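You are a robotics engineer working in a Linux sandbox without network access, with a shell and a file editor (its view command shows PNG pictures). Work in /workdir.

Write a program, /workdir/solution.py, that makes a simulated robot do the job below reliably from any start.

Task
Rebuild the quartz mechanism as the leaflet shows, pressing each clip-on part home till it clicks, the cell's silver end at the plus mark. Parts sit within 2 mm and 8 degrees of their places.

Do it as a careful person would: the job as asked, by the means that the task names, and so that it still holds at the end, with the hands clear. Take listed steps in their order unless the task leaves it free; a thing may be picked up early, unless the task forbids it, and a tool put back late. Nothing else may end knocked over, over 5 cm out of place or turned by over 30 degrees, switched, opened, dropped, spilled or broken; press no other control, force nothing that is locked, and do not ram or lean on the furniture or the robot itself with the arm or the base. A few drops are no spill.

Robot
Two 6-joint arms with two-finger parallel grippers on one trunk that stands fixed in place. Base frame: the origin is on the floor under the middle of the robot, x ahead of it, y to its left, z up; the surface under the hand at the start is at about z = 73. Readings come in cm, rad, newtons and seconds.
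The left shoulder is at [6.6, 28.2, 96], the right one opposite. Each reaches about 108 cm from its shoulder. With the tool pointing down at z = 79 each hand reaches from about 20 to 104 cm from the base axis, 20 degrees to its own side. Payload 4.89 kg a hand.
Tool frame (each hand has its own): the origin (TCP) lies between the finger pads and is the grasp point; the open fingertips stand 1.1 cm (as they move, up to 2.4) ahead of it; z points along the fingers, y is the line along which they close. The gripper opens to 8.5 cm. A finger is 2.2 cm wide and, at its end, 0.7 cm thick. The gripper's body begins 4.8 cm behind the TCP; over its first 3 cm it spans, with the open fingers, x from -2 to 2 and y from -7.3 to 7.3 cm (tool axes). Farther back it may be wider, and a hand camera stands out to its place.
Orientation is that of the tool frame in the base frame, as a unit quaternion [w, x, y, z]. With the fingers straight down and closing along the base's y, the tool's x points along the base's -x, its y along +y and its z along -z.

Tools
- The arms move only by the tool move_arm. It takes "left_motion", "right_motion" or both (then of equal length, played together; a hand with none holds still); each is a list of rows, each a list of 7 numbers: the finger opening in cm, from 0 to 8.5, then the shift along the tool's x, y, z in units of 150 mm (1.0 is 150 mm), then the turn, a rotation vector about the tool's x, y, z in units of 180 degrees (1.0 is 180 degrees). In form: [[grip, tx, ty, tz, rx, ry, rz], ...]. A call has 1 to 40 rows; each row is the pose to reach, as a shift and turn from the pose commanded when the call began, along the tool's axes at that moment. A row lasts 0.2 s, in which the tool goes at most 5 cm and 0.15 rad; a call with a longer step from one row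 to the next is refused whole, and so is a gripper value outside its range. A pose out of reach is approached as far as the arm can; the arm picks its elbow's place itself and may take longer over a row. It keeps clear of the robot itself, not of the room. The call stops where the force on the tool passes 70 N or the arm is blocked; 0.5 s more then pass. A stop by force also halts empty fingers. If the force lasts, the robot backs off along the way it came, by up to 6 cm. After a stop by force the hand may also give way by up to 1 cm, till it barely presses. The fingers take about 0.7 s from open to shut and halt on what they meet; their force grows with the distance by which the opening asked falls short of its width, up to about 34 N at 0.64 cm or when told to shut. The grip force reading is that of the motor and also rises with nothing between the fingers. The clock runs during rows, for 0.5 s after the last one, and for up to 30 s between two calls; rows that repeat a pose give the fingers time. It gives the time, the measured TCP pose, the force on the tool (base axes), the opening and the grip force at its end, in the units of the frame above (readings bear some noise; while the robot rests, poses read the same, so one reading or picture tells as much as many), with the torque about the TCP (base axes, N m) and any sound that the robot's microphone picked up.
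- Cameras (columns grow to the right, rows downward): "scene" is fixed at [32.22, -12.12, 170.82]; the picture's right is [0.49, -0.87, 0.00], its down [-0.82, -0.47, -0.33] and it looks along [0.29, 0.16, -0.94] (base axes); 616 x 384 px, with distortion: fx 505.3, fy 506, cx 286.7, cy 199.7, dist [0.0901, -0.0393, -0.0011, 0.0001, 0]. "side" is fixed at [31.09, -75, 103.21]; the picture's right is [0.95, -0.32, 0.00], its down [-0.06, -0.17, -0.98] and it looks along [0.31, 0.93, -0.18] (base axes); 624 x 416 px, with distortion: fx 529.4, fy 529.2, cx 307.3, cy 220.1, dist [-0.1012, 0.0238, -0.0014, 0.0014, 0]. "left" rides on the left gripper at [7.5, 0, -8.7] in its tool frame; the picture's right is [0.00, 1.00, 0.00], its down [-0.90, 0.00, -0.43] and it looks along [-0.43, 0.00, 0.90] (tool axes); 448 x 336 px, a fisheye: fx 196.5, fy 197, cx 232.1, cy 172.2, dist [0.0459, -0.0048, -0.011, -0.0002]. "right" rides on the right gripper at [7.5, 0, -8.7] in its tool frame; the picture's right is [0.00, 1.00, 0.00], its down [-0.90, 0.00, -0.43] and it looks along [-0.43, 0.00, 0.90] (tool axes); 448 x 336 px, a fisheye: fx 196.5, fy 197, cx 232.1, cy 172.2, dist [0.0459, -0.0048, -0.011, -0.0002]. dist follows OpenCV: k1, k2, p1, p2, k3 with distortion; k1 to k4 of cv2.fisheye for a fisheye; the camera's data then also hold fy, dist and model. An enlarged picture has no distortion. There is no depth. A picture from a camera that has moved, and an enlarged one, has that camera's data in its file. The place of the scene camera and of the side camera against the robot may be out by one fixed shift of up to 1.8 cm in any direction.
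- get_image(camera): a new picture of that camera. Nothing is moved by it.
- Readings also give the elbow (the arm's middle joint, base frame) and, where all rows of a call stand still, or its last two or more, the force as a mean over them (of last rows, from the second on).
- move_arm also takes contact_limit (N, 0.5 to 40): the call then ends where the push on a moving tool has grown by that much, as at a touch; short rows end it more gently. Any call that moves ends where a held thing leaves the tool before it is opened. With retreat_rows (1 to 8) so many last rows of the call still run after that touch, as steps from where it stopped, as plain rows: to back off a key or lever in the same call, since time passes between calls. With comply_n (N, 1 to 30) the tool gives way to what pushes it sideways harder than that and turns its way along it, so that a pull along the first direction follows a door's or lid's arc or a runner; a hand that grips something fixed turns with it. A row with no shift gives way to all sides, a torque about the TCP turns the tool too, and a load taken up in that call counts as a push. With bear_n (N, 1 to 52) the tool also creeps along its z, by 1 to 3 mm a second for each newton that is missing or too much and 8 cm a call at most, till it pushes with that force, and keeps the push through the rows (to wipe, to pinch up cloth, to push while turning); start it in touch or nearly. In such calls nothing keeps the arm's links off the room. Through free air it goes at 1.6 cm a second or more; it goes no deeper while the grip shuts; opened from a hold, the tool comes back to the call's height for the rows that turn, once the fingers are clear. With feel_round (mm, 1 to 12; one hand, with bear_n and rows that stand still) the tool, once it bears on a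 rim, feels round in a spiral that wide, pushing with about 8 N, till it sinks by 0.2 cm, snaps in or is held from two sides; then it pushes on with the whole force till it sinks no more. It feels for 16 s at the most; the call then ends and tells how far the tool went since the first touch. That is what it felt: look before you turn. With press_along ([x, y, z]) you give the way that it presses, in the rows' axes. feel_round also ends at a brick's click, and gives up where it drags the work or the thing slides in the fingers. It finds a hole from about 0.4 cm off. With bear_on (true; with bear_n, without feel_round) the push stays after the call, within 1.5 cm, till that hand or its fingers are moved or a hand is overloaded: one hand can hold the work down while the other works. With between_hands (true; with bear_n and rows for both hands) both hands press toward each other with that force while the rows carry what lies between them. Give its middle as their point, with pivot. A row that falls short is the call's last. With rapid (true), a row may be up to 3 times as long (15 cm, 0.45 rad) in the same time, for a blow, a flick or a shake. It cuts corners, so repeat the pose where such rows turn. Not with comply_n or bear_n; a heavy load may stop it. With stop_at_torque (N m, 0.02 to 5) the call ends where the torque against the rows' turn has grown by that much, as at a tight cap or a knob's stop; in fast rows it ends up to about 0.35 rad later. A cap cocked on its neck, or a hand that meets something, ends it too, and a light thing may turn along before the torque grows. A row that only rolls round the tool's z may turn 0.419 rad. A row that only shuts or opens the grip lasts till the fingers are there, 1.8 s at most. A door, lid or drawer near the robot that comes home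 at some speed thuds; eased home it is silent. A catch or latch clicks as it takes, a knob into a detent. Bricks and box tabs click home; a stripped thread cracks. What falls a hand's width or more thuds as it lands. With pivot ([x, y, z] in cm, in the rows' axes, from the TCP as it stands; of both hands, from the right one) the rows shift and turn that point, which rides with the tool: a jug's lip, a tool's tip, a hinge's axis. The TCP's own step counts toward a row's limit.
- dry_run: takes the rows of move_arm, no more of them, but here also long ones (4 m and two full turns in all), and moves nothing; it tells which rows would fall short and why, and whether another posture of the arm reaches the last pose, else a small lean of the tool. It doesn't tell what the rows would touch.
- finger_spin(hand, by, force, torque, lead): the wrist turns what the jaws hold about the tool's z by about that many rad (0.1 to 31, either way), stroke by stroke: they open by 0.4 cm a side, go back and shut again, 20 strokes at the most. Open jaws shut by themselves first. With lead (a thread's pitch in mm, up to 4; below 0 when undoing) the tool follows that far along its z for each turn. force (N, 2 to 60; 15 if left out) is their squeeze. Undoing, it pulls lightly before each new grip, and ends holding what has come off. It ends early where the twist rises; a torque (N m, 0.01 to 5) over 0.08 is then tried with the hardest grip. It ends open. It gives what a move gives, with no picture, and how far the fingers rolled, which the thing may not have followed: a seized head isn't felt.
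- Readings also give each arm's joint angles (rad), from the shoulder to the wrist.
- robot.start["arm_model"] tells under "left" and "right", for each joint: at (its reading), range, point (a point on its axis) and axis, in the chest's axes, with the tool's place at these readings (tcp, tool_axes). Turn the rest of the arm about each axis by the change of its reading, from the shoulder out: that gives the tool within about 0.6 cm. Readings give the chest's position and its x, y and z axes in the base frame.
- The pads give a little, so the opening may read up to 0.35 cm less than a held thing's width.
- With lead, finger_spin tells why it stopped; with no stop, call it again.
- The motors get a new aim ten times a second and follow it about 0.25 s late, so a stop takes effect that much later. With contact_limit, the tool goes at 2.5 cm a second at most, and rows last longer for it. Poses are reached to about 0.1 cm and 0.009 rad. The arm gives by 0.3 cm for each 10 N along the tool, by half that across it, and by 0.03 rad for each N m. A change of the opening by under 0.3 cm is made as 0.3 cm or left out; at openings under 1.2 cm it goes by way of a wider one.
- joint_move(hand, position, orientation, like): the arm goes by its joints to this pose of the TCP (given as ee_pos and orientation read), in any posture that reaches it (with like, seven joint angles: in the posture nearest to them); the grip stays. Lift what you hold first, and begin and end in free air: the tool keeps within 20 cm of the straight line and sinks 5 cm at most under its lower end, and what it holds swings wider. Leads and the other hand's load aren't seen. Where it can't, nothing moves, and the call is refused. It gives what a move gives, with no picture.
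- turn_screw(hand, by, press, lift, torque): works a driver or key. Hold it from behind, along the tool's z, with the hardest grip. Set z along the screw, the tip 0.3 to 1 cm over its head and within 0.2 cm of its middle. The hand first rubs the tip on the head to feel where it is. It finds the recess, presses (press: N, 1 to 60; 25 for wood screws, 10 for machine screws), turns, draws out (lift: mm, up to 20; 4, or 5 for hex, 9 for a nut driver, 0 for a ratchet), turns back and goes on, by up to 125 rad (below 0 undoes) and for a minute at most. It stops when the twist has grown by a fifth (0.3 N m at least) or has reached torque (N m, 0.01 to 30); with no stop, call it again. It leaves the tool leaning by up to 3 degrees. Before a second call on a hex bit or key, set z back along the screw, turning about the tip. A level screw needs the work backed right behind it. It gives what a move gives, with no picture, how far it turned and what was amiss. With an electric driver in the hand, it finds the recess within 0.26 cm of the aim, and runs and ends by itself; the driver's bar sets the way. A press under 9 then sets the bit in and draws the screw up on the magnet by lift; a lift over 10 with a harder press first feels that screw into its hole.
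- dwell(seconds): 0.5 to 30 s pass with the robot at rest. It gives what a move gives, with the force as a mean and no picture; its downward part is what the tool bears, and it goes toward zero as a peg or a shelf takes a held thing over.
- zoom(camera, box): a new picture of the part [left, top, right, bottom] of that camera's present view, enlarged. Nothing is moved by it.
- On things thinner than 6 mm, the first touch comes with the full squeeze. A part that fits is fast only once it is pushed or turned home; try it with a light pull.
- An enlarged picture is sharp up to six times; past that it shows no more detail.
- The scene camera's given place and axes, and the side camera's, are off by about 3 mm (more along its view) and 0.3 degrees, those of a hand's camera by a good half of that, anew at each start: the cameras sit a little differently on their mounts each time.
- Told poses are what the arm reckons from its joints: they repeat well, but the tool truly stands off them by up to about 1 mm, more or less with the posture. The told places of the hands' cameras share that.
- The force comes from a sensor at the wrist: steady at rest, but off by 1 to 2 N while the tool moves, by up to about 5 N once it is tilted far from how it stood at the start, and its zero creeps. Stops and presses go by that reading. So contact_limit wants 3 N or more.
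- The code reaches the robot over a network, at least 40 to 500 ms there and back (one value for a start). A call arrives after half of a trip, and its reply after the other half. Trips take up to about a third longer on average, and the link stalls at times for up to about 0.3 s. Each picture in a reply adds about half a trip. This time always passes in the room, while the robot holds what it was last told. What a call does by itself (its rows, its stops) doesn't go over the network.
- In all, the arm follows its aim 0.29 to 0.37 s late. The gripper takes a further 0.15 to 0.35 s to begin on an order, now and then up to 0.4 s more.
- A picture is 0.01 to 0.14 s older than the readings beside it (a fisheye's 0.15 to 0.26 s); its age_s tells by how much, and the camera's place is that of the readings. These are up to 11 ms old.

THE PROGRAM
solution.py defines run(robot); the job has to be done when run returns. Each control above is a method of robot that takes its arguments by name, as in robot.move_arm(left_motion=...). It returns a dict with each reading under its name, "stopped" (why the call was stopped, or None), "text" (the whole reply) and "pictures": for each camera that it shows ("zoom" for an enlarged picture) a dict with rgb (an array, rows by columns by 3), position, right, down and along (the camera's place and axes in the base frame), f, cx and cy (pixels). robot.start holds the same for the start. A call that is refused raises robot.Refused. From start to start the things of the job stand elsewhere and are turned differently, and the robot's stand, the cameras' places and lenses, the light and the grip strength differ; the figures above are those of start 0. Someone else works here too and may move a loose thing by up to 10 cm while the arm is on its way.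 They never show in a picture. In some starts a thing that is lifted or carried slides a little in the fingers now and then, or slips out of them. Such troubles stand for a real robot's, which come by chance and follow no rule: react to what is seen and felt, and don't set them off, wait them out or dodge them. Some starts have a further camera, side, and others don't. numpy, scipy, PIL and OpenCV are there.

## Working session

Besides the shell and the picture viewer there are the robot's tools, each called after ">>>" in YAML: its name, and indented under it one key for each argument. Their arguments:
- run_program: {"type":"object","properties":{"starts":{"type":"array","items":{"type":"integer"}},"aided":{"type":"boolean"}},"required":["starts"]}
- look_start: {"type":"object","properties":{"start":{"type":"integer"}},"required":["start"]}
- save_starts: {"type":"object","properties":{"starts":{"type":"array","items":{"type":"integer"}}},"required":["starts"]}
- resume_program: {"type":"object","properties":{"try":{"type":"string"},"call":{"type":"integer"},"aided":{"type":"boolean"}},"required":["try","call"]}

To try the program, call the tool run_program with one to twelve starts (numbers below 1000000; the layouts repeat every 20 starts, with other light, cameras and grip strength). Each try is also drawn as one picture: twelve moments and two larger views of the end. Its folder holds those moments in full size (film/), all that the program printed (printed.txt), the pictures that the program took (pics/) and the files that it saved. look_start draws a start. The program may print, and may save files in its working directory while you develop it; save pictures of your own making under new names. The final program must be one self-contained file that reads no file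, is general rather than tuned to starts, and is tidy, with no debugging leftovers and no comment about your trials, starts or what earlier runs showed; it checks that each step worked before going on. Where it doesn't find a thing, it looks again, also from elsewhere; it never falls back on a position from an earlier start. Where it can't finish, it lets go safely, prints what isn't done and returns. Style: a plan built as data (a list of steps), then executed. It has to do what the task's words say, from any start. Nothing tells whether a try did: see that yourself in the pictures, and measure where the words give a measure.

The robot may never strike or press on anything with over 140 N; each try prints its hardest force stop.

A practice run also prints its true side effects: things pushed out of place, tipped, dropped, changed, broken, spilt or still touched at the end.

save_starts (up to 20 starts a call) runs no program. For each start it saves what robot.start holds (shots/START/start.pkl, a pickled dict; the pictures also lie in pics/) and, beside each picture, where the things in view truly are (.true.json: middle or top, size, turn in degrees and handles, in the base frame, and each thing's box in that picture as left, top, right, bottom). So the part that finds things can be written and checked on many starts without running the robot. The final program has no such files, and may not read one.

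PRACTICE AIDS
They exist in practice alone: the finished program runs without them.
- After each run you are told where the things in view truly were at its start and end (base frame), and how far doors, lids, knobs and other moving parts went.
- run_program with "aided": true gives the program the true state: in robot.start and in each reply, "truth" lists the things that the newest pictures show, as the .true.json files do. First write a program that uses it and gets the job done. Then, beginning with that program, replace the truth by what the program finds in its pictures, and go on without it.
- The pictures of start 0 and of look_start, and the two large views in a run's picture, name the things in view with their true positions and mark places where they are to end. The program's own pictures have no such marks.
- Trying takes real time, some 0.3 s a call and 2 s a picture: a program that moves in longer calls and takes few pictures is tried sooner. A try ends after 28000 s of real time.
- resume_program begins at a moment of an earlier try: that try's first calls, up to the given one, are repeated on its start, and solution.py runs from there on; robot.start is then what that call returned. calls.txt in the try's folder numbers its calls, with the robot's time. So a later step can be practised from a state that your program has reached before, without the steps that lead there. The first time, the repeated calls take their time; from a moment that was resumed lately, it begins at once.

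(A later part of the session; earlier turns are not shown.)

```bash
cd /workdir; cat src/head.py src/a_geometry.py src/b_models.py
```

```text
"""Rebuilds the quartz mechanism, part by part, in the order of its leaflet.

The hand cameras find the parts by colour, then measure them by fitting edge models: where each
lies, how it sits in the fingers and where its seat is. The last millimetres go by feel.
"""

import re
from collections import Counter, namedtuple
from itertools import product

import cv2
import numpy as np
from numpy.linalg import inv, norm
from scipy.spatial.transform import Rotation
# ---------------------------------------------------------------- geometry

def pose(x=0.0, y=0.0, z=0.0, yaw=0.0):
    """A 4 x 4 pose: a turn about z, then a shift."""
    c, s = np.cos(yaw), np.sin(yaw)
    return np.array([[c, -s, 0, x], [s, c, 0, y], [0, 0, 1, z], [0, 0, 0, 1.0]])


def twist(shift=(0, 0, 0), turn=(0, 0, 0)):
    """A pose from a shift and a rotation vector."""
    T = np.eye(4)
    T[:3, :3] = Rotation.from_rotvec(turn).as_matrix()
    T[:3, 3] = shift
    return T


def untwist(T):
    """The shift and the rotation vector of a pose, as six numbers."""
    return np.concatenate([T[:3, 3], Rotation.from_matrix(T[:3, :3]).as_rotvec()])


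def carry(T, points):
    return np.asarray(points, float) @ T[:3, :3].T + T[:3, 3]


def about(point, turn):
    """A turn about a point."""
    return twist(point, turn) @ twist(-np.asarray(point, float))


def above(T, height):
    return pose(z=max(height - T[2, 3], 0)) @ T


def yaw_of(T):
    return np.arctan2(T[1, 0], T[0, 0])


def wrap(angle, period=2 * np.pi):
    return (angle + period / 2) % period - period / 2


def unit(v):
    return v / (np.linalg.norm(v, axis=-1, keepdims=True) + 1e-12)


def cross2(a, b):
    return a[..., 0] * b[..., 1] - a[..., 1] * b[..., 0]


def lattice(*spans, step):
    """Points that fill a box, given as the two ends along each axis."""
    lines = [np.linspace(a, b, 1 + int(np.ceil((b - a) / step))) for a, b in spans]
    return np.stack(np.meshgrid(*lines), axis=-1).reshape(-1, len(spans))


def line_edge(a, b, step):
    """Points and tangents along a straight edge, its ends left out."""
    a, b = np.asarray(a, float), np.asarray(b, float)
    n = max(1, int(np.linalg.norm(b - a) / step + 0.3))
    along = (np.arange(n)[:, None] + 0.7) / (n + 0.4)
    return np.hstack([a + along * (b - a), np.tile(unit(b - a), (n, 1))])


def ring_edge(x, y, r, z, step):
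    """Points and tangents round a level circle."""
    a = np.linspace(0, 2 * np.pi, max(8, int(2 * np.pi * r / step + 0.3)), endpoint=False)
    c, s = np.cos(a), np.sin(a)
    return np.column_stack([x + r * c, y + r * s, z + 0 * a, -s, c, 0 * a])


def within_layer(points, eye, z0, z1):
    """The ends, in plan, of each line of sight's stretch between two heights."""
    way = eye - points
    rise = np.where(np.abs(way[:, 2]) < 1e-9, 1e-9, way[:, 2])
    t = np.sort([(z0 - points[:, 2]) / rise, (z1 - points[:, 2]) / rise], axis=0).clip(0, 1)
    a, b = (points[:, :2] + k[:, None] * way[:, :2] for k in t)
    return a, b, t[1] > t[0]


SKIN = 0.012


class Prism:
    """An upright prism. Its outline runs anticlockwise; holes are (x, y, r)."""

    def __init__(self, outline, z0, z1, holes=(), foot=True):
        self.outline, self.z0, self.z1 = np.array(outline, float), z0, z1
        self.holes, self.foot = holes, foot
        self.sides = np.roll(self.outline, -1, axis=0) - self.outline
        inward = unit(self.sides)[:, ::-1] * [-1, 1]
        self.core = self.outline + SKIN * (inward + np.roll(inward, 1, axis=0))

    def edges(self, eye, step):
        face = self.z1 if eye[2] > self.z0 else self.z0
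        found = [ring_edge(x, y, r, face, step) for x, y, r in self.holes]
        for a, side in zip(self.outline, self.sides):
            for z in (self.z0, self.z1) if self.foot and self.z1 > self.z0 else (face,):
                found.append(line_edge([*a, z], [*(a + side), z], step))
            if self.z1 - self.z0 > 0.35:
                found.append(line_edge([*a, self.z0], [*a, self.z1], step))
        return np.vstack(found)

    def crest(self, step):
        return np.vstack([np.linspace([*a, self.z1], [*(a + side), self.z1], 2 + int(norm(side) / step))
                          for a, side in zip(self.outline, self.sides)])

    def face(self, step):
        points = lattice(*zip(self.outline.min(axis=0), self.outline.max(axis=0)), (self.z1, self.z1), step=step)
        return points[self.covers(points) & (self.z1 > self.z0)]

    def covers(self, plan):
        """Which of these points in plan lie inside the outline."""
        p, q = self.core, np.roll(self.core, -1, axis=0)
        x, y = plan[:, :1], plan[:, 1:2]
        at = p[:, 0] + (y - p[:, 1]) * (q[:, 0] - p[:, 0]) / (q[:, 1] - p[:, 1] + 1e-12)
        return (((p[:, 1] > y) != (q[:, 1] > y)) & (x < at)).sum(axis=1) % 2 == 1

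    def hides(self, points, eye):
        if self.z1 <= self.z0:
            return np.zeros(len(points), bool)
        a, b, met = within_layer(points, eye, self.z0 + SKIN, self.z1 - SKIN)
        met &= (np.maximum(a, b) > self.core.min(axis=0)).all(axis=1)
        met &= (np.minimum(a, b) < self.core.max(axis=0)).all(axis=1)
        a, b = a[met, None], b[met, None]
        p, q = self.core, np.roll(self.core, -1, axis=0)
        crossed = ((cross2(b - a, p - a) * cross2(b - a, q - a) < 0)
                   & (cross2(q - p, a - p) * cross2(q - p, b - p) < 0))
        met[met] = crossed.any(axis=1) | self.covers(a[:, 0])
        return met


def box(x0, x1, y0, y1, z0, z1, **more):
    return Prism([(x0, y0), (x1, y0), (x1, y1), (x0, y1)], z0, z1, **more)


class Post:
    """An upright cylinder, or a cone if its top has another radius; rims: which are seen."""

    def __init__(self, x, y, r, z0, z1, top=None, bore=None, rims=(0, 1)):
        self.at, self.r, self.z0, self.z1 = np.array([x, y], float), r, z0, z1
        self.top, self.bore, self.rims = top or r, bore, rims

    def edges(self, eye, step):
        ends = [(self.r, self.z0), (self.top, self.z1)]
        found = [ring_edge(*self.at, *ends[k], step) for k in self.rims]
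        if self.bore:
            found.append(ring_edge(*self.at, self.bore, self.z1, step))
        way = eye[:2] - self.at
        r_at_eye = self.r + (self.top - self.r) * (eye[2] - self.z0) / (self.z1 - self.z0)
        if np.hypot(*way) > 1.2 * abs(r_at_eye):
            for sign in (-1, 1):
                a = np.arctan2(way[1], way[0]) + sign * np.arccos(r_at_eye / np.hypot(*way))
                out = np.array([np.cos(a), np.sin(a)])
                found.append(line_edge(*([*(self.at + r * out), z] for r, z in ends), step))
        return np.vstack(found or [np.zeros((0, 6))])

    def crest(self, step):
        return np.vstack([ring_edge(*self.at, self.r + (self.top - self.r) * share,
                                    self.z0 + (self.z1 - self.z0) * share, step)[:, :3]
                          for share in np.linspace(0, 1, 2 + int((self.z1 - self.z0) / 0.5))])

    def face(self, step):
        points = lattice((-self.top, self.top), (-self.top, self.top), (0, 0), step=step)
        return points[norm(points, axis=1) < self.top] + (*self.at, self.z1)

    def hides(self, points, eye):
        a, b, met = within_layer(points, eye, self.z0 + SKIN, self.z1 - SKIN)
        t = (((self.at - a) * (b - a)).sum(axis=1) / (((b - a) ** 2).sum(axis=1) + 1e-12)).clip(0, 1)
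        gap = np.linalg.norm(a + t[:, None] * (b - a) - self.at, axis=1)
        return met & (gap < min(self.r, self.top) - SKIN)


class Turned:
    """A solid in a pose of its own."""

    def __init__(self, solid, T):
        self.solid, self.T = solid, T

    def edges(self, eye, step):
        found = self.solid.edges(carry(inv(self.T), eye), step)
        return np.hstack([carry(self.T, found[:, :3]), found[:, 3:] @ self.T[:3, :3].T])

    def crest(self, step):
        return carry(self.T, self.solid.crest(step))

    def face(self, step):
        return carry(self.T, self.solid.face(step))

    def hides(self, points, eye):
        return self.solid.hides(carry(inv(self.T), points), carry(inv(self.T), eye))


class Lines:
    """Straight edges that hide nothing."""

    def __init__(self, ends):
        self.ends = ends

    def edges(self, eye, step):
        return np.vstack([line_edge(a, b, step) for a, b in self.ends])

    def hides(self, points, eye):
        return np.zeros(len(points), bool)


def hidden(points, eye, things):
    """Which points the things, given as (solids, pose), hide from the eye."""
    out = np.zeros(len(points), bool)
    for solids, T in things:
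        back = inv(T)
        local, local_eye = carry(back, points), carry(back, eye)
        for solid in solids:
            out |= solid.hides(local, local_eye)
    return out
# ---------------------------------------------------------------- shapes, in cm
# The housing's frame: x to the plus mark, y to the cell, z up from its floor.

def peg(x, y, r, z0, z1, tip=0.05):
    return [Post(x, y, r, z0, z1 - 0.21, rims=(0,)), Post(x, y, r, z1 - 0.21, z1, top=tip, rims=(1,))]


def socket(x0, x1, y0, y1, wall_x, wall_y, z0=0.0, z1=0.485):
    return [box(x0 - wall_x, x1 + wall_x, y0 - wall_y, y1 + wall_y, z0, z1), box(x0, x1, y0, y1, z1, z1)]


ARBORS = {"rotor": (-2.7, -2.5, 0.0), "white gear": (-1.7, -1.309, 0.294),
          "yellow gear": (-0.269, -2.309, 0.514), "blue gear": (0.992, -1.248, 0.735),
          "red gear": (2.302, -2.558, 0.956), "green gear": (2.9, -0.337, 0.956)}
PILLARS = [(-2.0, -4.0), (4.0, -4.0), (-0.3, -0.1)]
FLOOR_HEIGHT = 1.47
RIM = 0.39


def housing_shape():
    arm, bar = 0.357, 0.07
    plus = np.array([(arm, -bar), (arm, bar), (bar, bar)])
    plus = np.vstack([plus @ pose(yaw=k * np.pi / 2)[:2, :2].T for k in range(4)])
    shape = [box(-5.04, 5.04, -4.752, 4.836, RIM, RIM), box(-4.813, 4.813, -4.525, 4.609, RIM, RIM),
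             box(-4.813, 4.813, 0.95, 1.106, 0, 0.4), box(-1.39, 1.39, 4.836, 5.867, 0, 0),
             Prism(plus + (3.897, 3.428), 0, 0), box(-4.242, -3.58, 3.469, 3.787, 0, 0)]
    shape += socket(-2.653, 1.253, 0.534, 0.789, 0.19, 0.166)
    for name, (x, y, z) in ARBORS.items():
        shape += peg(x, y, 0.122, z, 3.4 if name == "green gear" else 1.8, 0.04)
        shape += [Post(x, y, 0.28, 0, z)] if z else []
    for x, y in PILLARS:
        shape += [Post(x, y, 0.3, 0, 1.935)] + peg(x, y, 0.147, 1.935, 2.365)
    shape += peg(-3.9, -3.0, 0.149, 0, 0.814) + peg(-3.9, 0.05, 0.149, 0, 0.814)
    for side in (-1, 1):
        shape += peg(side * 4.63, -4.33, 0.197, 0, 1.1, 0.08) + peg(side * 4.63, 0.73, 0.197, 0, 1.1, 0.08)
        shape += peg(side * 0.8, 5.397, 0.175, 0, 0.604)
        shape += socket(*sorted((side * 2.583, side * 2.801)), 2.709, 3.993, 0.185, 0.202)
        clip = sorted((side * 1.514, side * 1.888))
        shape += [box(*clip, 2.314, 2.576, 0, 1.245), box(*clip, 4.126, 4.389, 0, 1.245),
                  box(*clip, 2.576, 4.126, 0, 0.49)]
    return shape


def gear_shape(teeth, tip, height):
    angles = (np.arange(teeth)[:, None] + [-0.44, -0.17, 0.17, 0.44]) * 2 * np.pi / teeth
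    outline = np.dstack([np.cos(angles), np.sin(angles)]) * (tip - np.array([[0.11], [0], [0], [0.11]]))
    return [Prism(outline.reshape(-1, 2), 0, 0.135, foot=False),
            Post(0, 0, 0.28, 0.4 if height > 1 else 0.15, height, bore=0.14, rims=(1,))]


BRIDGE = [(-2.4, -4.4), (-1.6, -4.4), (-0.8, -3), (2, -3.3), (3.6, -4.4), (4.4, -4.4), (4.4, -3.6),
          (0.2, 0.3), (-0.8, 0.3), (-2.2, -0.9), (-3.2, -2.2), (-3.2, -2.9)]
BRIDGE_MIDDLE = np.array([0.0, -2.05])
COVER_HOLE = np.array([2.89, 1.46])


def bridge_shape():
    holes = [(*(at - BRIDGE_MIDDLE), 0.2) for at in np.array(PILLARS)]
    bumps = [Post(*(at[:2] - BRIDGE_MIDDLE), 0.24, 0.266, 0.296, rims=(1,))
             for at in np.array(list(ARBORS.values())[:5])]
    return [Prism(BRIDGE - BRIDGE_MIDDLE, 0, 0.266, holes)] + bumps


HOUSING = housing_shape()
SHAPES = {
    "stator plate": [Prism([(-0.476, -1.906), (1.939, -1.906), (1.939, -0.148), (0.482, -0.148),
                            (0.482, 1.94), (-0.476, 1.94)], 0, 0.145,
                           [(0, -1.525, 0.211), (0, 1.525, 0.211), (1.2, -1.025, 0.554)])],
    "rotor": [Post(0, 0, 0.453, 0, 0.184), Post(0, 0, 0.38, 0.184, 0.5, rims=()),
              Post(0, 0, 0.28, 0.5, 1.85, bore=0.14, rims=(1,))],
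    "copper coil": [box(-0.486, 0.486, -1.917, 1.917, 0, 0.148, holes=[(0, -1.525, 0.2), (0, 1.525, 0.2)]),
                    box(-0.5, 0.5, 1.047, 1.138, 0.148, 1.248), box(-0.5, 0.5, -1.138, -1.047, 0.148, 1.248)],
    "circuit card": [box(-1.9, 1.9, -0.083, 0.083, 0, 1.85)],
    "white gear": gear_shape(40, 1.26, 1.57),
    "yellow gear": gear_shape(46, 1.465, 1.36),
    "blue gear": gear_shape(43, 1.36, 1.14),
    "red gear": gear_shape(49, 1.56, 0.91),
    "green gear": gear_shape(26, 0.86, 0.92),
    "bridge plate": bridge_shape(),
    "silver contact": [box(-0.064, 0.064, -0.6, 0.6, 0.18, 1.8)],
    "gold contact": [box(-0.064, 0.064, -0.6, 0.6, 0.18, 1.8)],
    "smoky cover": [box(-5.03, 5.03, -2.925, 2.925, 0, 2.05, holes=[(*COVER_HOLE, 0.3)])],
    "hanger plate": [Prism([(-1.5, -0.5), (1.5, -0.5), (1.5, 1.4), (0.7, 2.5), (-0.7, 2.5), (-1.5, 1.4)],
                           0, 0.135, [(-0.8, 0, 0.224), (0.8, 0, 0.224), (0, 1.5, 0.425)])],
    "setting wheel": [Post(0, 0, 0.75, 0, 1.03), Post(0, 0, 0.75, 1.03, 1.13, top=0.65, rims=(1,))],
    "red cell": [Turned(post, twist((0, 0, 0.72), (0, np.pi / 2, 0))) for post in (
        Post(0, 0, 0.72, -2.42, 1.364), Post(0, 0, 0.72, 1.364, 2.42, rims=(1,)), Post(0, 0, 0.266, 2.42, 2.525))],
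}

CONTACT_FOOT = [box(-0.064, 0.064, -0.6, 0.6, 0.18, 1.36)]


def ring(x, y, r, z):
    return Post(x, y, r, z - 0.001, z, rims=(1,))


def toothless(wheel, hub):
    r = norm(wheel.outline, axis=1).mean()
    return [Post(0, 0, r, 0, 0.135), ring(0, 0, r - 0.155, 0.137), ring(0, 0, 0.17, 0), hub,
            Post(0, 0, 0.38 if hub.z0 > 0.2 else 0.28, 0.135, hub.z0, rims=())]


def slot_plate(half, face, height, marks, yaw=0.0):
    """A plate that stands on its tapered foot, with marks on one face."""
    foot = Prism([(0.1 - half, 0), (half - 0.1, 0), (half, 0.18), (-half, 0.18)], -0.02, 0.02, foot=False)
    return [Turned(solid, pose(yaw=yaw) @ twist(turn=(np.pi / 2, 0, 0)))
            for solid in (box(-half, half, 0.18, height, -face, face), foot, *marks)]


# The parts as they look from any side.
ALL_ROUND = {
    **SHAPES,
    **{name: toothless(*shape) for name, shape in SHAPES.items() if "gear" in name},
    **{name: SHAPES[name] + [ring(0, 0, 0.17, 0)] for name in ("rotor", "setting wheel")},
    "copper coil": SHAPES["copper coil"] + [
        Turned(Post(0, 0, 0.47, -1.04, 1.04, rims=()), twist((0, 0, 0.7), (np.pi / 2, 0, 0)))],
    "circuit card": slot_plate(1.9, 0.083, 1.9, [
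        ring(0.4, 1.15, 0.35, 0.085), *(box(x, x + 0.3, 0.2, 0.7, 0.085, 0.085) for x in (-1.55, -1.05, 0.85, 1.35)),
        Turned(Post(0, 0, 0.15, -1.62, -0.8), twist((0, 1.35, 0.23), (0, np.pi / 2, 0)))]),
    "silver contact": slot_plate(0.6, 0.064, 1.8, [ring(0, 1.23, 0.35, 0.066)], np.pi / 2),
    "gold contact": slot_plate(0.6, 0.064, 1.8, [ring(0, 1.23, 0.35, 0.066)], -np.pi / 2),
}

# The boards hold these parts ready, on pegs or leaning in slots. Their frames lie on the table.
BOARDS = {
    "parts board": {"stator plate": (1.54, 5.47, 1.86), "copper coil": (-7.86, -0.94, 1.86),
                    "bridge plate": (-6.05, 5.01, 1.86), "hanger plate": (7.34, 4.15, 1.86),
                    "circuit card": (-2.71, -0.97, 1.0), "gold contact": (2.92, -1.0, 1.0),
                    "silver contact": (7.16, -1.0, 1.0)},
    "gear board": {"blue gear": (-5.5, 2.84, 1.86), "red gear": (5.5, 2.84, 1.86),
                   "green gear": (0.0, -2.75, 1.86)},
}
SLOTS = {"circuit card": socket(-1.99, 1.99, -0.15, 0.15, 0.39, 0.38, 0, 0.65),
         "gold contact": socket(-0.135, 0.135, -0.665, 0.665, 0.395, 0.4, 0, 0.65),
         "silver contact": socket(-0.135, 0.135, -0.665, 0.665, 0.395, 0.4, 0, 0.65)}
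JIG = [box(-7.2, 7.2, -5.35, 5.35, -FLOOR_HEIGHT, -0.9), box(-5.04, 5.04, -4.75, 4.84, -0.9, 0),
       *(box(x, x + 1.7, y, y + 1.7, -0.9, 0.1) for x in (-5.55, 3.85) for y in (-5.3, 3.6))]
SHAPES.update({
    "housing": HOUSING + JIG,
    "leaflet": [box(-21, 21, 0.58 * z, 0.58 * z + 1, z - 1, z) for z in np.arange(1, 28, 1.5)],
    "parts board": [box(-9.9, 9.9, -8.53, 8.53, 0, 1)]
    + [Post(x, y, 0.2, 1, 2.2) for x in (-6.35, -2.75) for y in (-5.0, -6.9)]
    + [box(*block, 1, 1.86) for block in (
        (-8.0, -3.35, 3.5, 6.1), (1.15, 1.92, 3.55, 6.5), (1.92, 2.65, 3.45, 4.62), (6.45, 8.25, 3.85, 6.05),
        (-8.17, -7.56, -2.45, 0.55), (-5.09, -0.33, -1.5, -0.44), (2.39, 3.45, -2.07, 0.07), (6.63, 7.69, -2.07, 0.07))],
    "gear board": [box(-8.1, 8.1, -5.48, 5.48, 0, 1)]
    + [Post(x, y, 0.28, 1, 2.7) for x in (-5.5, 0, 5.5) for y in (2.84, -2.75)],
})

# The hand's frame is the tool's, turned upright: z up, x toward the camera.
UPRIGHT = np.diag([1.0, -1, -1, 1])
PAD_HALF, PAD_THICK, PAD_LONG = 1.1, 0.662, 3.705


def tip_depth(gap):
    """How far below the hand's origin the fingers end; they swing on links."""
    return np.sqrt(5.715 ** 2 - (gap / 2 - 0.575) ** 2) - 3.236


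def finger_shape(gap):
    z, shape = -tip_depth(gap), []
    for side in (-1, 1):
        pad, back, link = (sorted(side * (gap / 2 + np.array(span)))
                           for span in ((-0.03, 0.72), (0.7, 1.35), (0.4, 2.2)))
        shape += [box(-PAD_HALF, PAD_HALF, *pad, z, z + PAD_LONG), box(-0.8, 0.8, *back, z + 0.6, z + PAD_LONG),
                  box(-1.4, 1.4, *link, z + PAD_LONG, z + 8)]
    return shape


def pad_lines(gap):
    """The edges of the pads that their hand's camera sees."""
    x, tip, ends = PAD_HALF, -tip_depth(gap), []
    low, end, top = tip + 0.65, tip + 0.315, tip + PAD_LONG
    for face, seam, back in np.outer((-1, 1), gap / 2 + np.array([0, 0.158, PAD_THICK])):
        ends += [((x, face, top), (x, back, top)), ((x, seam, low), (x, seam, top)),
                 ((x, back, low), (x, back, top)), ((-x, face, top), (-x, seam, top)),
                 ((x, face, top), (-x, face, top)), ((-x, face, low + 0.4), (-x, face, top)),
                 ((x, face, end), (x, back, end))]
    return [Lines(ends)]


def cloud(shape, T, step=0.12):
    """Points along the upper edges of a shape."""
    return carry(T, np.vstack([solid.crest(step) for solid in shape]))


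def surface(shape, T, step):
    """Points on the upper edges and faces of a shape."""
    return np.vstack([cloud(shape, T, min(step, 0.12)), *(carry(T, solid.face(step)) for solid in shape)])


def hand_blocks(shut, opened):
    """The room that a hand takes while its fingers move: (back, front, near, far, low, high) for each side."""
    tip = -tip_depth(shut)
    return [(-PAD_HALF, PAD_HALF, shut / 2, opened / 2 + 0.72, tip, tip + 3.2),
            (-0.8, 0.8, shut / 2, opened / 2 + 1.35, tip + 0.6, tip + 3.2),
            (-1.6, 1.6, -1, opened / 2 + 2.4, tip + 3.2, 4), (-2, 2, -1, 7.3, 4, 8), (-4, 4, -1, 4.5, 7.5, 18),
            (-6.5, 11, -1, 2, 7, 13), (-6.5, 6.5, -1, 6.5, 18, 24)]


def clearance(points, hand, shut, opened):
    """The room that points leave to a hand that comes along its axis and moves its fingers."""
    x, y, z = carry(inv(hand), points).T
    y, room = np.abs(y), np.inf
    for back, front, near, far, low, _ in hand_blocks(shut, opened):
        beyond = np.array([back - x, x - front, near - y, y - far, low - z])
        room = np.minimum(room, norm(beyond.clip(0), axis=0) + beyond.max(axis=0).clip(None, 0))
    return np.min(room, initial=np.inf)


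def radius_of(name):
    return norm(cloud(SHAPES[name], np.eye(4))[:, :2], axis=1).max()


def ball_of(name):
    """The middle of a part, and how far it reaches from there."""
    points = np.vstack([solid.edges(np.array([30.0, 20, 40]), 0.1)[:, :3] for solid in ALL_ROUND[name]])
    middle = (points.min(axis=0) + points.max(axis=0)) / 2
    return middle, norm(points - middle, axis=1).max()
```

```bash
cd /workdir; cat src/c_fitting.py src/d_hand.py src/e_parts.py
```

```text
# ---------------------------------------------------------------- fitting shapes to pictures

Fit = namedtuple("Fit", "pose support")
BINS = 8


class View:
    """A picture without distortion, and where its camera stood."""

    def __init__(self, picture, camera, shades=()):
        self.rgb, self.camera, self.shades = picture["rgb"], camera, list(shades)
        self.finger_row, self.maps, self.up = np.inf, {}, np.array([0, 0, 1.0])
        self.f, self.centre = picture["f"], np.array([picture["cx"], picture["cy"]])
        self.eye, self.size = camera[:3, 3], np.array(self.rgb.shape[1::-1])
        self.smooth = cv2.GaussianBlur(self.rgb.astype(np.float32), (0, 0), 0.7)

    def project(self, points):
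        seen = carry(inv(self.camera), points)
        return self.f * seen[..., :2] / seen[..., 2:] + self.centre

    def shrunk(self, scale):
        rgb = cv2.resize(self.rgb, None, fx=scale, fy=scale, interpolation=cv2.INTER_AREA)
        cx, cy = (self.centre + 0.5) * scale - 0.5
        return View({"rgb": rgb, "f": self.f * scale, "cx": cx, "cy": cy}, self.camera, self.shades)

    def on_level(self, pixels, point):
        """Where the lines of sight through these pixels meet the level plane through a point."""
        flat = (np.asarray(pixels, float) - self.centre) / self.f
        way = np.concatenate([flat, np.ones_like(flat[..., :1])], axis=-1) @ self.camera[:3, :3].T
        return self.eye + way * ((point - self.eye) @ self.up) / (way @ self.up)[..., None]

    def inside(self, pixels, margin=0):
        return ((pixels > margin) & (pixels < self.size - 1 - margin)).all(axis=-1)

    def sample(self, pixels):
        return cv2.remap(self.smooth, pixels.astype(np.float32), None, cv2.INTER_CUBIC,
                         borderMode=cv2.BORDER_REPLICATE)

    def outline(self, shape, T, shades=(), spacing=5.0):
        """The shape's edges that this view sees, as points and tangents in the shape's frame."""
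        step = spacing * norm(self.eye - T[:3, 3]) / self.f
        edges = np.vstack([solid.edges(carry(inv(T), self.eye), step) for solid in shape])
        edges = edges[self.inside(self.project(carry(T, edges[:, :3])), 6)]
        return edges[~hidden(carry(T, edges[:, :3]), self.eye, [(shape, T), *shades, *self.shades])]

    def trace(self, edges, T):
        """Pixels and normals of edges in the picture."""
        pixels = self.project(carry(T, edges[:, :3]))
        ahead = self.project(carry(T, edges[:, :3] + 1e-3 * edges[:, 3:]))
        return pixels, unit(ahead - pixels)[:, ::-1] * [1, -1]

    def edge_offsets(self, pixels, normals, reach):
        """How far along each normal the picture has an edge, and how clear that is (0 to 1)."""
        steps = np.arange(-reach - 1, reach + 1.01, 0.5)
        across = pixels[:, None] + steps[None, :, None] * normals[:, None]
        along = normals[:, None, ::-1] * [-1, 1]
        profile = sum(self.sample(across + k * along) for k in (-1.5, 0, 1.5)) / 3
        slope, steps = norm(profile[:, 2:] - profile[:, :-2], axis=2), steps[2:-2]
        left, middle, right = slope[:, :-2], slope[:, 1:-1], slope[:, 2:]
        peaks = middle * (middle >= left) * (middle > right) * np.exp(-(steps / reach) ** 2)
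        best = np.arange(len(peaks)), peaks.argmax(axis=1)
        a, b, c = left[best], middle[best], right[best]
        clear = np.clip((b / (profile.mean(axis=(1, 2)) + 20) - 0.03) / 0.12, 0, 1) * (peaks[best] > 0)
        return np.where(clear > 0, steps[best[1]] + 0.25 * (a - c) / (a - 2 * b + c - 1e-6), 0), clear

    def edge_maps(self, slack):
        """For each direction, how clearly an edge runs so within slack pixels of each pixel."""
        dx, dy = (cv2.Sobel(self.smooth, -1, *order) / 8 for order in ((1, 0), (0, 1)))
        light = cv2.blur(self.smooth.mean(axis=2), (9, 9)) + 20
        angles = np.arange(BINS) * np.pi / BINS
        slopes = np.array([norm(np.cos(a) * dx + np.sin(a) * dy, axis=2) / light for a in angles])
        whole = slopes.max(axis=0) + 1e-6
        maps = (slopes / whole) ** 8 * whole ** 2 / (whole ** 2 + 0.05 ** 2)
        disc = cv2.getStructuringElement(cv2.MORPH_ELLIPSE, (2 * slack + 1,) * 2)
        maps = [cv2.GaussianBlur(cv2.dilate(m.astype(np.float32), disc), (0, 0), 1.0) for m in maps]
        return [m - cv2.blur(m, (41, 41)) / 2 for m in maps]


def edge_scores(maps, pixels, normals, width, height):
    """How well these edges match the maps, for each shift to the right and down."""
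    bins = np.round(np.arctan2(normals[:, 1], normals[:, 0]) * BINS / np.pi).astype(int) % BINS
    return sum(maps[k][v:v + height, u:u + width] for k, (u, v) in zip(bins, np.round(pixels).astype(int))) / len(bins)


def search(shape, poses, view, radius, shades=(), slack=1):
    """Each pose, shifted on its level by up to radius to where it matches best; the best first."""
    span = int(np.ceil(radius * view.f / norm(view.eye - poses[0][:3, 3])))
    if slack not in view.maps:
        view.maps[slack] = view.edge_maps(slack)
    maps = [np.pad(m, span) for m in view.maps[slack]]
    found = []
    for T in poses:
        edges = view.outline(shape, T, shades)
        if len(edges) < 8:
            found.append(Fit(T, -1.0))
            continue
        pixels, normals = view.trace(edges[::1 + len(edges) // 250], T)
        score = edge_scores(maps, pixels, normals, 2 * span + 1, 2 * span + 1)
        shift = np.array(np.unravel_index(score.argmax(), score.shape))[::-1] - span
        middle = carry(T, edges[:, :3].mean(axis=0))
        moved = view.on_level(view.project(middle) + shift, middle) - middle
        found.append(Fit(twist(moved) @ T, float(score.max())))
    return sorted(found, key=lambda match: -match.support)


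def apart(edges, eye, spacing):
    """Those edges that are not seen in the same place as another."""
    across = np.cross(edges[:, :3], unit(eye - edges[:, :3].mean(axis=0)))
    return edges[np.unique(np.round(across / spacing), axis=0, return_index=True)[1]]


def search_all_round(shape, middle, size, views, places, count):
    """The shape in so many chance turns, each with its middle at the place where all views match best."""
    pad, centre, outlines, found = 90, places.mean(axis=0), {}, []
    maps = [np.pad(view.edge_maps(1), ((0, 0), (pad, pad), (pad, pad))) for view in views]
    spots = [np.round(view.project(places).clip(-30, view.size + 30)).astype(int) + pad for view in views]
    windows = [(spot.min(axis=0), np.ptp(spot, axis=0) + 1, spot - spot.min(axis=0)) for spot in spots]
    for turn in Rotation.random(count).as_rotvec():
        T, score = twist(centre, turn) @ twist(-middle), 0
        for view, edge_maps, (corner, extent, spot) in zip(views, maps, windows):
            eye = carry(inv(T), view.eye)
            side = tuple(np.round(6 * unit(eye - middle)))
            if side not in outlines:
                edges = np.vstack([solid.edges(eye, size / 12) for solid in shape])
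                outlines[side] = apart(edges[~hidden(edges[:, :3], eye, [(shape, np.eye(4))])], eye, size / 6)
            pixels, normals = view.trace(outlines[side], T)
            scores = edge_scores(edge_maps, pixels - view.project(centre) + corner, normals, *extent)
            score = score + (scores[spot[:, 1], spot[:, 0]] - 0.25) * len(pixels)
        found.append(Fit(twist(places[score.argmax()] - centre) @ T, score.max()))
    return sorted(found, key=lambda match: -match.support)


def best_of(fits):
    return max(fits, key=lambda match: match.support)


def fit(shape, T, views, play, shades=(), reaches=(6, 4, 3, 2.5, 2, 2), prior=None, frame=None):
    """The pose at which the shape's edges lie on the pictures'.

    It may leave the prior pose by about play (three shifts, three turns), reckoned in the given
    frame. The support is the share of the edges that the pictures bear out.
    """
    prior = T if prior is None else prior
    frame = prior if frame is None else frame
    local = inv(frame) @ prior
    state, stiffness = untwist(inv(frame) @ T @ inv(local)), np.maximum(play, 1e-5) ** -2.0
    for count, reach in enumerate(reaches):
        if count % 3 == 0:
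            outlines = [(view, view.outline(shape, T, shades)) for view in views]
            outlines = [(view, edges) for view, edges in outlines if len(edges)]
        if not outlines:
            return Fit(T, 0.0)
        slopes, offsets, clear = [], [], []
        for view, edges in outlines:
            pixels, normals = view.trace(edges, T)
            seen = carry(inv(view.camera) @ T, edges[:, :3])
            pull = np.column_stack([normals, -(normals * seen[:, :2]).sum(axis=1) / seen[:, 2]])
            pull = view.f / seen[:, 2:] * pull @ view.camera[:3, :3].T @ frame[:3, :3]
            lever = carry(inv(frame) @ T, edges[:, :3]) - state[:3]
            slopes.append(np.hstack([pull, np.cross(lever, pull)]))
            for kept, more in zip((offsets, clear), view.edge_offsets(pixels, normals, reach)):
                kept.append(more)
        slopes, offsets, clear = np.vstack(slopes), np.concatenate(offsets), np.concatenate(clear)
        change = np.zeros(6)
        for _ in range(4):
            weights = clear / (1 + ((offsets - slopes @ change) / (0.3 * reach)) ** 2) ** 2 / 4
            change = np.linalg.solve(slopes.T @ (slopes * weights[:, None]) + np.diag(stiffness),
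                                     slopes.T @ (weights * offsets) - stiffness * state)
        state = state + change
        T = frame @ twist(state[:3], state[3:]) @ local
    borne_out = np.minimum(3 * clear, 1) * (np.abs(offsets - slopes @ change) < 0.9)
    return Fit(T, float(borne_out.mean()))
# ---------------------------------------------------------------- one arm and its camera

class Trouble(Exception):
    """A step that did not work out."""


def camera_pose(picture):
    axes = np.column_stack([picture["right"], picture["down"], picture["along"]])
    return twist(picture["position"], Rotation.from_matrix(axes).as_rotvec())


class Hand:
    """Poses are those of the upright hand frame: `at` as measured, `aim` as commanded."""

    def __init__(self, robot, side):
        self.robot, self.side, self.sign = robot, side, 1 if side == "left" else -1
        self.grip, self.idle, self.clicked = 8.5, np.zeros(3), False
        self.read(robot.start)
        self.aim = self.at
        self.lens = robot.start["pictures"][side]
        self.mount = inv(self.at) @ camera_pose(self.lens)
        self.pivot = np.array(robot.start["arm_model"][side]["point"][0][:2])

    def read(self, reply):
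        w, x, y, z = reply[self.side + "_orientation"]
        self.at = twist(reply[self.side + "_ee_pos"], Rotation.from_quat([x, y, z, w]).as_rotvec()) @ UPRIGHT
        self.gap = max(reply[self.side + "_finger_gap"], 0.0)
        self.force = np.array(reply.get(self.side + "_mean force", reply[self.side + "_contact_force"])) - self.idle

    def send(self, poses, **options):
        """One call through these poses. Tells why it was stopped, if it was."""
        steps = [untwist(UPRIGHT @ inv(self.aim) @ T @ UPRIGHT) for T in poses]
        rows = [[float(v) for v in (self.grip, *step[:3] / 15, *step[3:] / np.pi)] for step in steps]
        reply = self.robot.move_arm(**{self.side + "_motion": rows}, **options)
        self.read(reply)
        for sound in re.findall("snap|click|pop", "".join(re.findall("(?m)^heard.*", reply["text"].lower()))):
            self.clicked = sound != "pop"
        self.aim = self.at if reply["stopped"] else poses[-1]
        return reply["stopped"]

    def twist_of(self, T):
        """The wrist's turn at a pose, from the middle of its range."""
        way = T[:2, 3] - self.pivot
        pan = np.arctan2(way[1], way[0]) + self.sign * np.arcsin(min(13.8 / norm(way), 1))
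        return wrap(yaw_of(T) - pan - np.pi)

    def line(self, start, end, step=4.5):
        """Poses along a straight line; the wrist turns through the middle of its range."""
        turn = wrap(yaw_of(end) - yaw_of(start))
        if abs(turn) > 0.3 or norm(end[:3, 3] - start[:3, 3]) > 6:
            turn += 2 * np.pi * np.round((self.twist_of(end) - self.twist_of(start) - turn) / (2 * np.pi))
        shift = end[:3, 3] - start[:3, 3]
        lean = untwist(inv(start) @ pose(yaw=-turn) @ end)[3:]
        count = int(np.ceil(max(norm(shift) / step, (abs(turn) + norm(lean)) / 0.145, 1)))
        poses = []
        for share in np.arange(1, count + 1) / count:
            T = pose(yaw=share * turn) @ start @ twist(turn=share * lean)
            T[:3, 3] = start[:3, 3] + share * shift
            poses.append(T)
        return poses

    def go(self, *stations, grip=None, step=4.5, rest=0):
        """Through free air by way of these poses. At a rest the readings are taken as the truth."""
        self.grip = self.grip if grip is None else grip
        poses = [self.aim]
        for T in stations:
            poses += self.line(poses[-1], T, step) if not np.allclose(T, poses[-1]) else []
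        poses = (poses[1:] or poses) + poses[-1:] * rest
        while poses:
            turned = [norm(untwist(inv(self.aim) @ T)[3:]) > 2.8 for T in poses[:40]] + [True]
            batch, poses = poses[:turned.index(True)], poses[turned.index(True):]
            stopped = self.send(batch)
            if stopped or norm(self.at[:3, 3] - batch[-1][:3, 3]) > 0.8:
                self.aim = self.at
                raise Trouble(stopped or f"the {self.side} arm fell short")
        if rest:
            miss = untwist(inv(self.aim) @ self.at)
            trust = 1.0 if norm(miss[:3]) > 0.17 else 0.5
            self.aim = self.aim @ twist(trust * miss[:3], trust * miss[3:])
            self.idle, self.force = self.idle + self.force, np.zeros(3)

    def settle(self, T, within=0.08, **options):
        """To a pose in free air, once more if the arm comes to rest too far from it."""
        for _ in range(3):
            self.go(T, rest=2, **options)
            if norm(self.at[:3, 3] - T[:3, 3]) <= within:
                return

    def lower(self, T, limit=4.0):
        """Slowly to a pose, or till it touches. Tells whether it did."""
        return self.send(self.line(self.aim, T, 0.45), contact_limit=limit)

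    def rise(self, height, rest=0):
        """Straight up, slowly at first."""
        slowly = self.line(self.aim, pose(z=0.6) @ self.aim, 0.3)
        self.go(*slowly, pose(z=height) @ self.aim, step=2.0, rest=rest)

    def press(self, force):
        """Down in small steps till a click, or till the push reaches this force. Then it eases off."""
        start = self.at[2, 3]
        for _ in range(int(force / 5) + 3):
            if self.clicked or self.force[2] > force or self.at[2, 3] < start - 0.6:
                break
            if self.send([twist((*(0.012 * self.force[:2]), -0.25)) @ self.aim] * 3):
                break
        self.send(self.line(self.aim, twist(self.at[:3, 3] - self.aim[:3, 3] + (0, 0, 0.02)) @ self.aim) * 2)

    def fingers(self, grip):
        self.grip = grip
        self.send([self.aim] * 2)

    def let_go(self):
        """Opens just enough to leave a thing where it is."""
        held = self.gap
        for more in (0.4, 0.7, 1.2):
            self.fingers(min(max(held + more, 0.25 + more), 8.5))
            if self.gap > held + 0.15:
                return
        raise Trouble(f"the {self.side} hand did not open")

    def holds(self, width):
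        return self.grip == 0 and max(width - 0.36, 0.06) < self.gap < width + 0.16

    def pixels(self, points):
        """Where points in the base frame lie in the whole fisheye picture."""
        seen, k = carry(inv(self.at @ self.mount), points), self.lens["dist"]
        off = norm(seen[..., :2], axis=-1, keepdims=True) + 1e-9
        angle = np.arctan2(off, seen[..., 2:])
        bent = angle * np.polyval([*k[::-1], 1], angle ** 2)
        return seen[..., :2] / off * bent * (self.lens["f"], self.lens["fy"]) + (self.lens["cx"], self.lens["cy"])

    def look(self, point, radius):
        """An enlarged picture of what lies within radius of the point."""
        size = np.array(self.lens["rgb"].shape[1::-1])
        distance = norm(np.asarray(point) - (self.at @ self.mount)[:3, 3])
        half = np.clip(self.lens["f"] * np.arctan(radius / distance), 30, 110)
        middle = np.clip(self.pixels(point), half, size - half)
        reply = self.robot.zoom(camera=self.side, box=[float(v) for v in (*middle - half, *middle + half)])
        view = View(reply["pictures"]["zoom"], self.at @ self.mount, [(finger_shape(self.gap), self.at)])
        view.finger_row = view.project(carry(self.at, (PAD_HALF + 0.1, 0, -0.1 - tip_depth(self.gap))))[1]
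        return view

    def calibrate(self):
        """Finds the camera's true place on its mount from the pads it sees. Tells whether it did."""
        view = self.look(carry(self.at, (0, 0, -0.8)), 2.3)
        view.shades = []
        way = unit(self.at[:3, 3] - view.eye)
        starts = [twist(far * way) @ self.at for far in np.arange(-1.2, 1.3, 0.2)]
        fits = [fit(pad_lines(self.gap + error), start.pose, [view], [0.5] * 3 + [0.003] * 3,
                    reaches=(8, 6, 4, 3, 2, 2), prior=self.at)
                for start in search(pad_lines(self.gap), starts, view, 1.2, slack=2)[:2]
                for error in np.arange(-0.08, 0.085, 0.01)]
        enough = max(best_of(fits).support - 0.03, 0.85)
        offsets = [untwist(inv(self.at) @ found.pose) for found in fits if found.support > enough]
        if offsets:
            self.mount = inv(twist(*np.mean(offsets, axis=0).reshape(2, 3))) @ self.mount
        return bool(offsets)
# ---------------------------------------------------------------- how each part is held and seated

def tips(x, y, z, heading, pitch=0.0, roll=0.0):
    """A place for the point between the fingertips; heading is the camera's side, in degrees."""
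    return pose(x, y, z, np.radians(heading)) @ twist(turn=np.radians([roll, pitch, 0]))


def hand_at(fingertips, gap):
    return fingertips @ pose(z=tip_depth(gap))


# seat: its place in the housing. grip: the fingertips in its own frame. width: between the pads.
# entry: how far over its seat it first meets its pins or slot. teeth: how many a round part has.
# push: where shut fingers can press it. clips: whether it clicks home. drop: how far over its seat
# it is let go. hang: how it turns between the pads. backed: the housing has to be held against it.
Part = namedtuple("Part", "seat grip width entry teeth push clips drop hang backed",
                  defaults=(None, None, False, 0.03, np.eye(4), False))


def gear(name, heading, teeth, hub):
    x, y, z = ARBORS[name]
    return Part(pose(x, y, z), tips(0, 0, hub, heading), 0.56, (3.4 if name == "green gear" else 1.8) - z, teeth)


def contact(side):
    return Part(pose(side * 2.692, 3.351), tips(0, 0.3, 1.36, -90), 0.128, 0.485, clips=True,
                push=tips(side * 0.33, 0, 1.8, -90), hang=about((0, 0, 1.55), (0, -side * 0.085, 0)))


PARTS = {
    "stator plate": Part(pose(-3.9, -1.475), tips(0, 1.2, 0.195, -90, 25), 0.96, 0.81, drop=0.62),
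    "rotor": gear("rotor", -50, 0, 0.68),
    "copper coil": Part(pose(-3.9, -1.475, 0.145), tips(0, 0.6, 0.45, -90), 1.0, 0.67),
    "circuit card": Part(pose(-0.7, 0.661), tips(2.15, 0, 0.85, 180), 0.166, 0.485, clips=True,
                         push=tips(0, 0.4, 1.85, 180)),
    "white gear": gear("white gear", -128, 40, 0.55),
    "yellow gear": gear("yellow gear", -52, 46, 0.55),
    "blue gear": gear("blue gear", -58, 43, 0.52),
    "green gear": gear("green gear", -160, 26, 0.28),
    "red gear": gear("red gear", -60, 49, 0.28),
    "bridge plate": Part(pose(*BRIDGE_MIDDLE, 1.935), tips(0.6, -1.2, -0.4, -90), 7.6, 0.43, clips=True,
                         push=tips(0.4, -0.2, 0.296, -90)),
    "silver contact": contact(-1),
    "gold contact": contact(1),
    "smoky cover": Part(pose(0, -1.8, RIM), tips(0, 0, 0.7, 0), 5.88, 0.71, clips=True, push=tips(0, 0, 2.1, -90)),
    "hanger plate": Part(pose(0, 5.397), tips(0, 0.8, -0.55, -90), 3.0, 0.6, clips=True, backed=True,
                         push=tips(0, 1.05, 0.135, -90)),
    "setting wheel": Part(pose(2.9, -0.337, 2.62), tips(0, 0, 0.2, -90), 1.5, 0.78, teeth=0, clips=True,
                          push=tips(0, 0, 1.13, -90)),
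    "red cell": Part(pose(0, 3.351, 0.6), tips(0, 0, 0.2, 0), 1.44, 0.9, clips=True, push=tips(0, 0, 1.44, -90)),
}
LOOSE = ["red cell", "yellow gear", "white gear", "setting wheel", "rotor", "smoky cover"]


def phases(name, T):
    """The pose, turned through the ways in which a gear's teeth may stand."""
    teeth = PARTS[name].teeth
    return [T @ pose(yaw=2 * np.pi * k / 5 / teeth) for k in range(5)] if teeth else [T]
```

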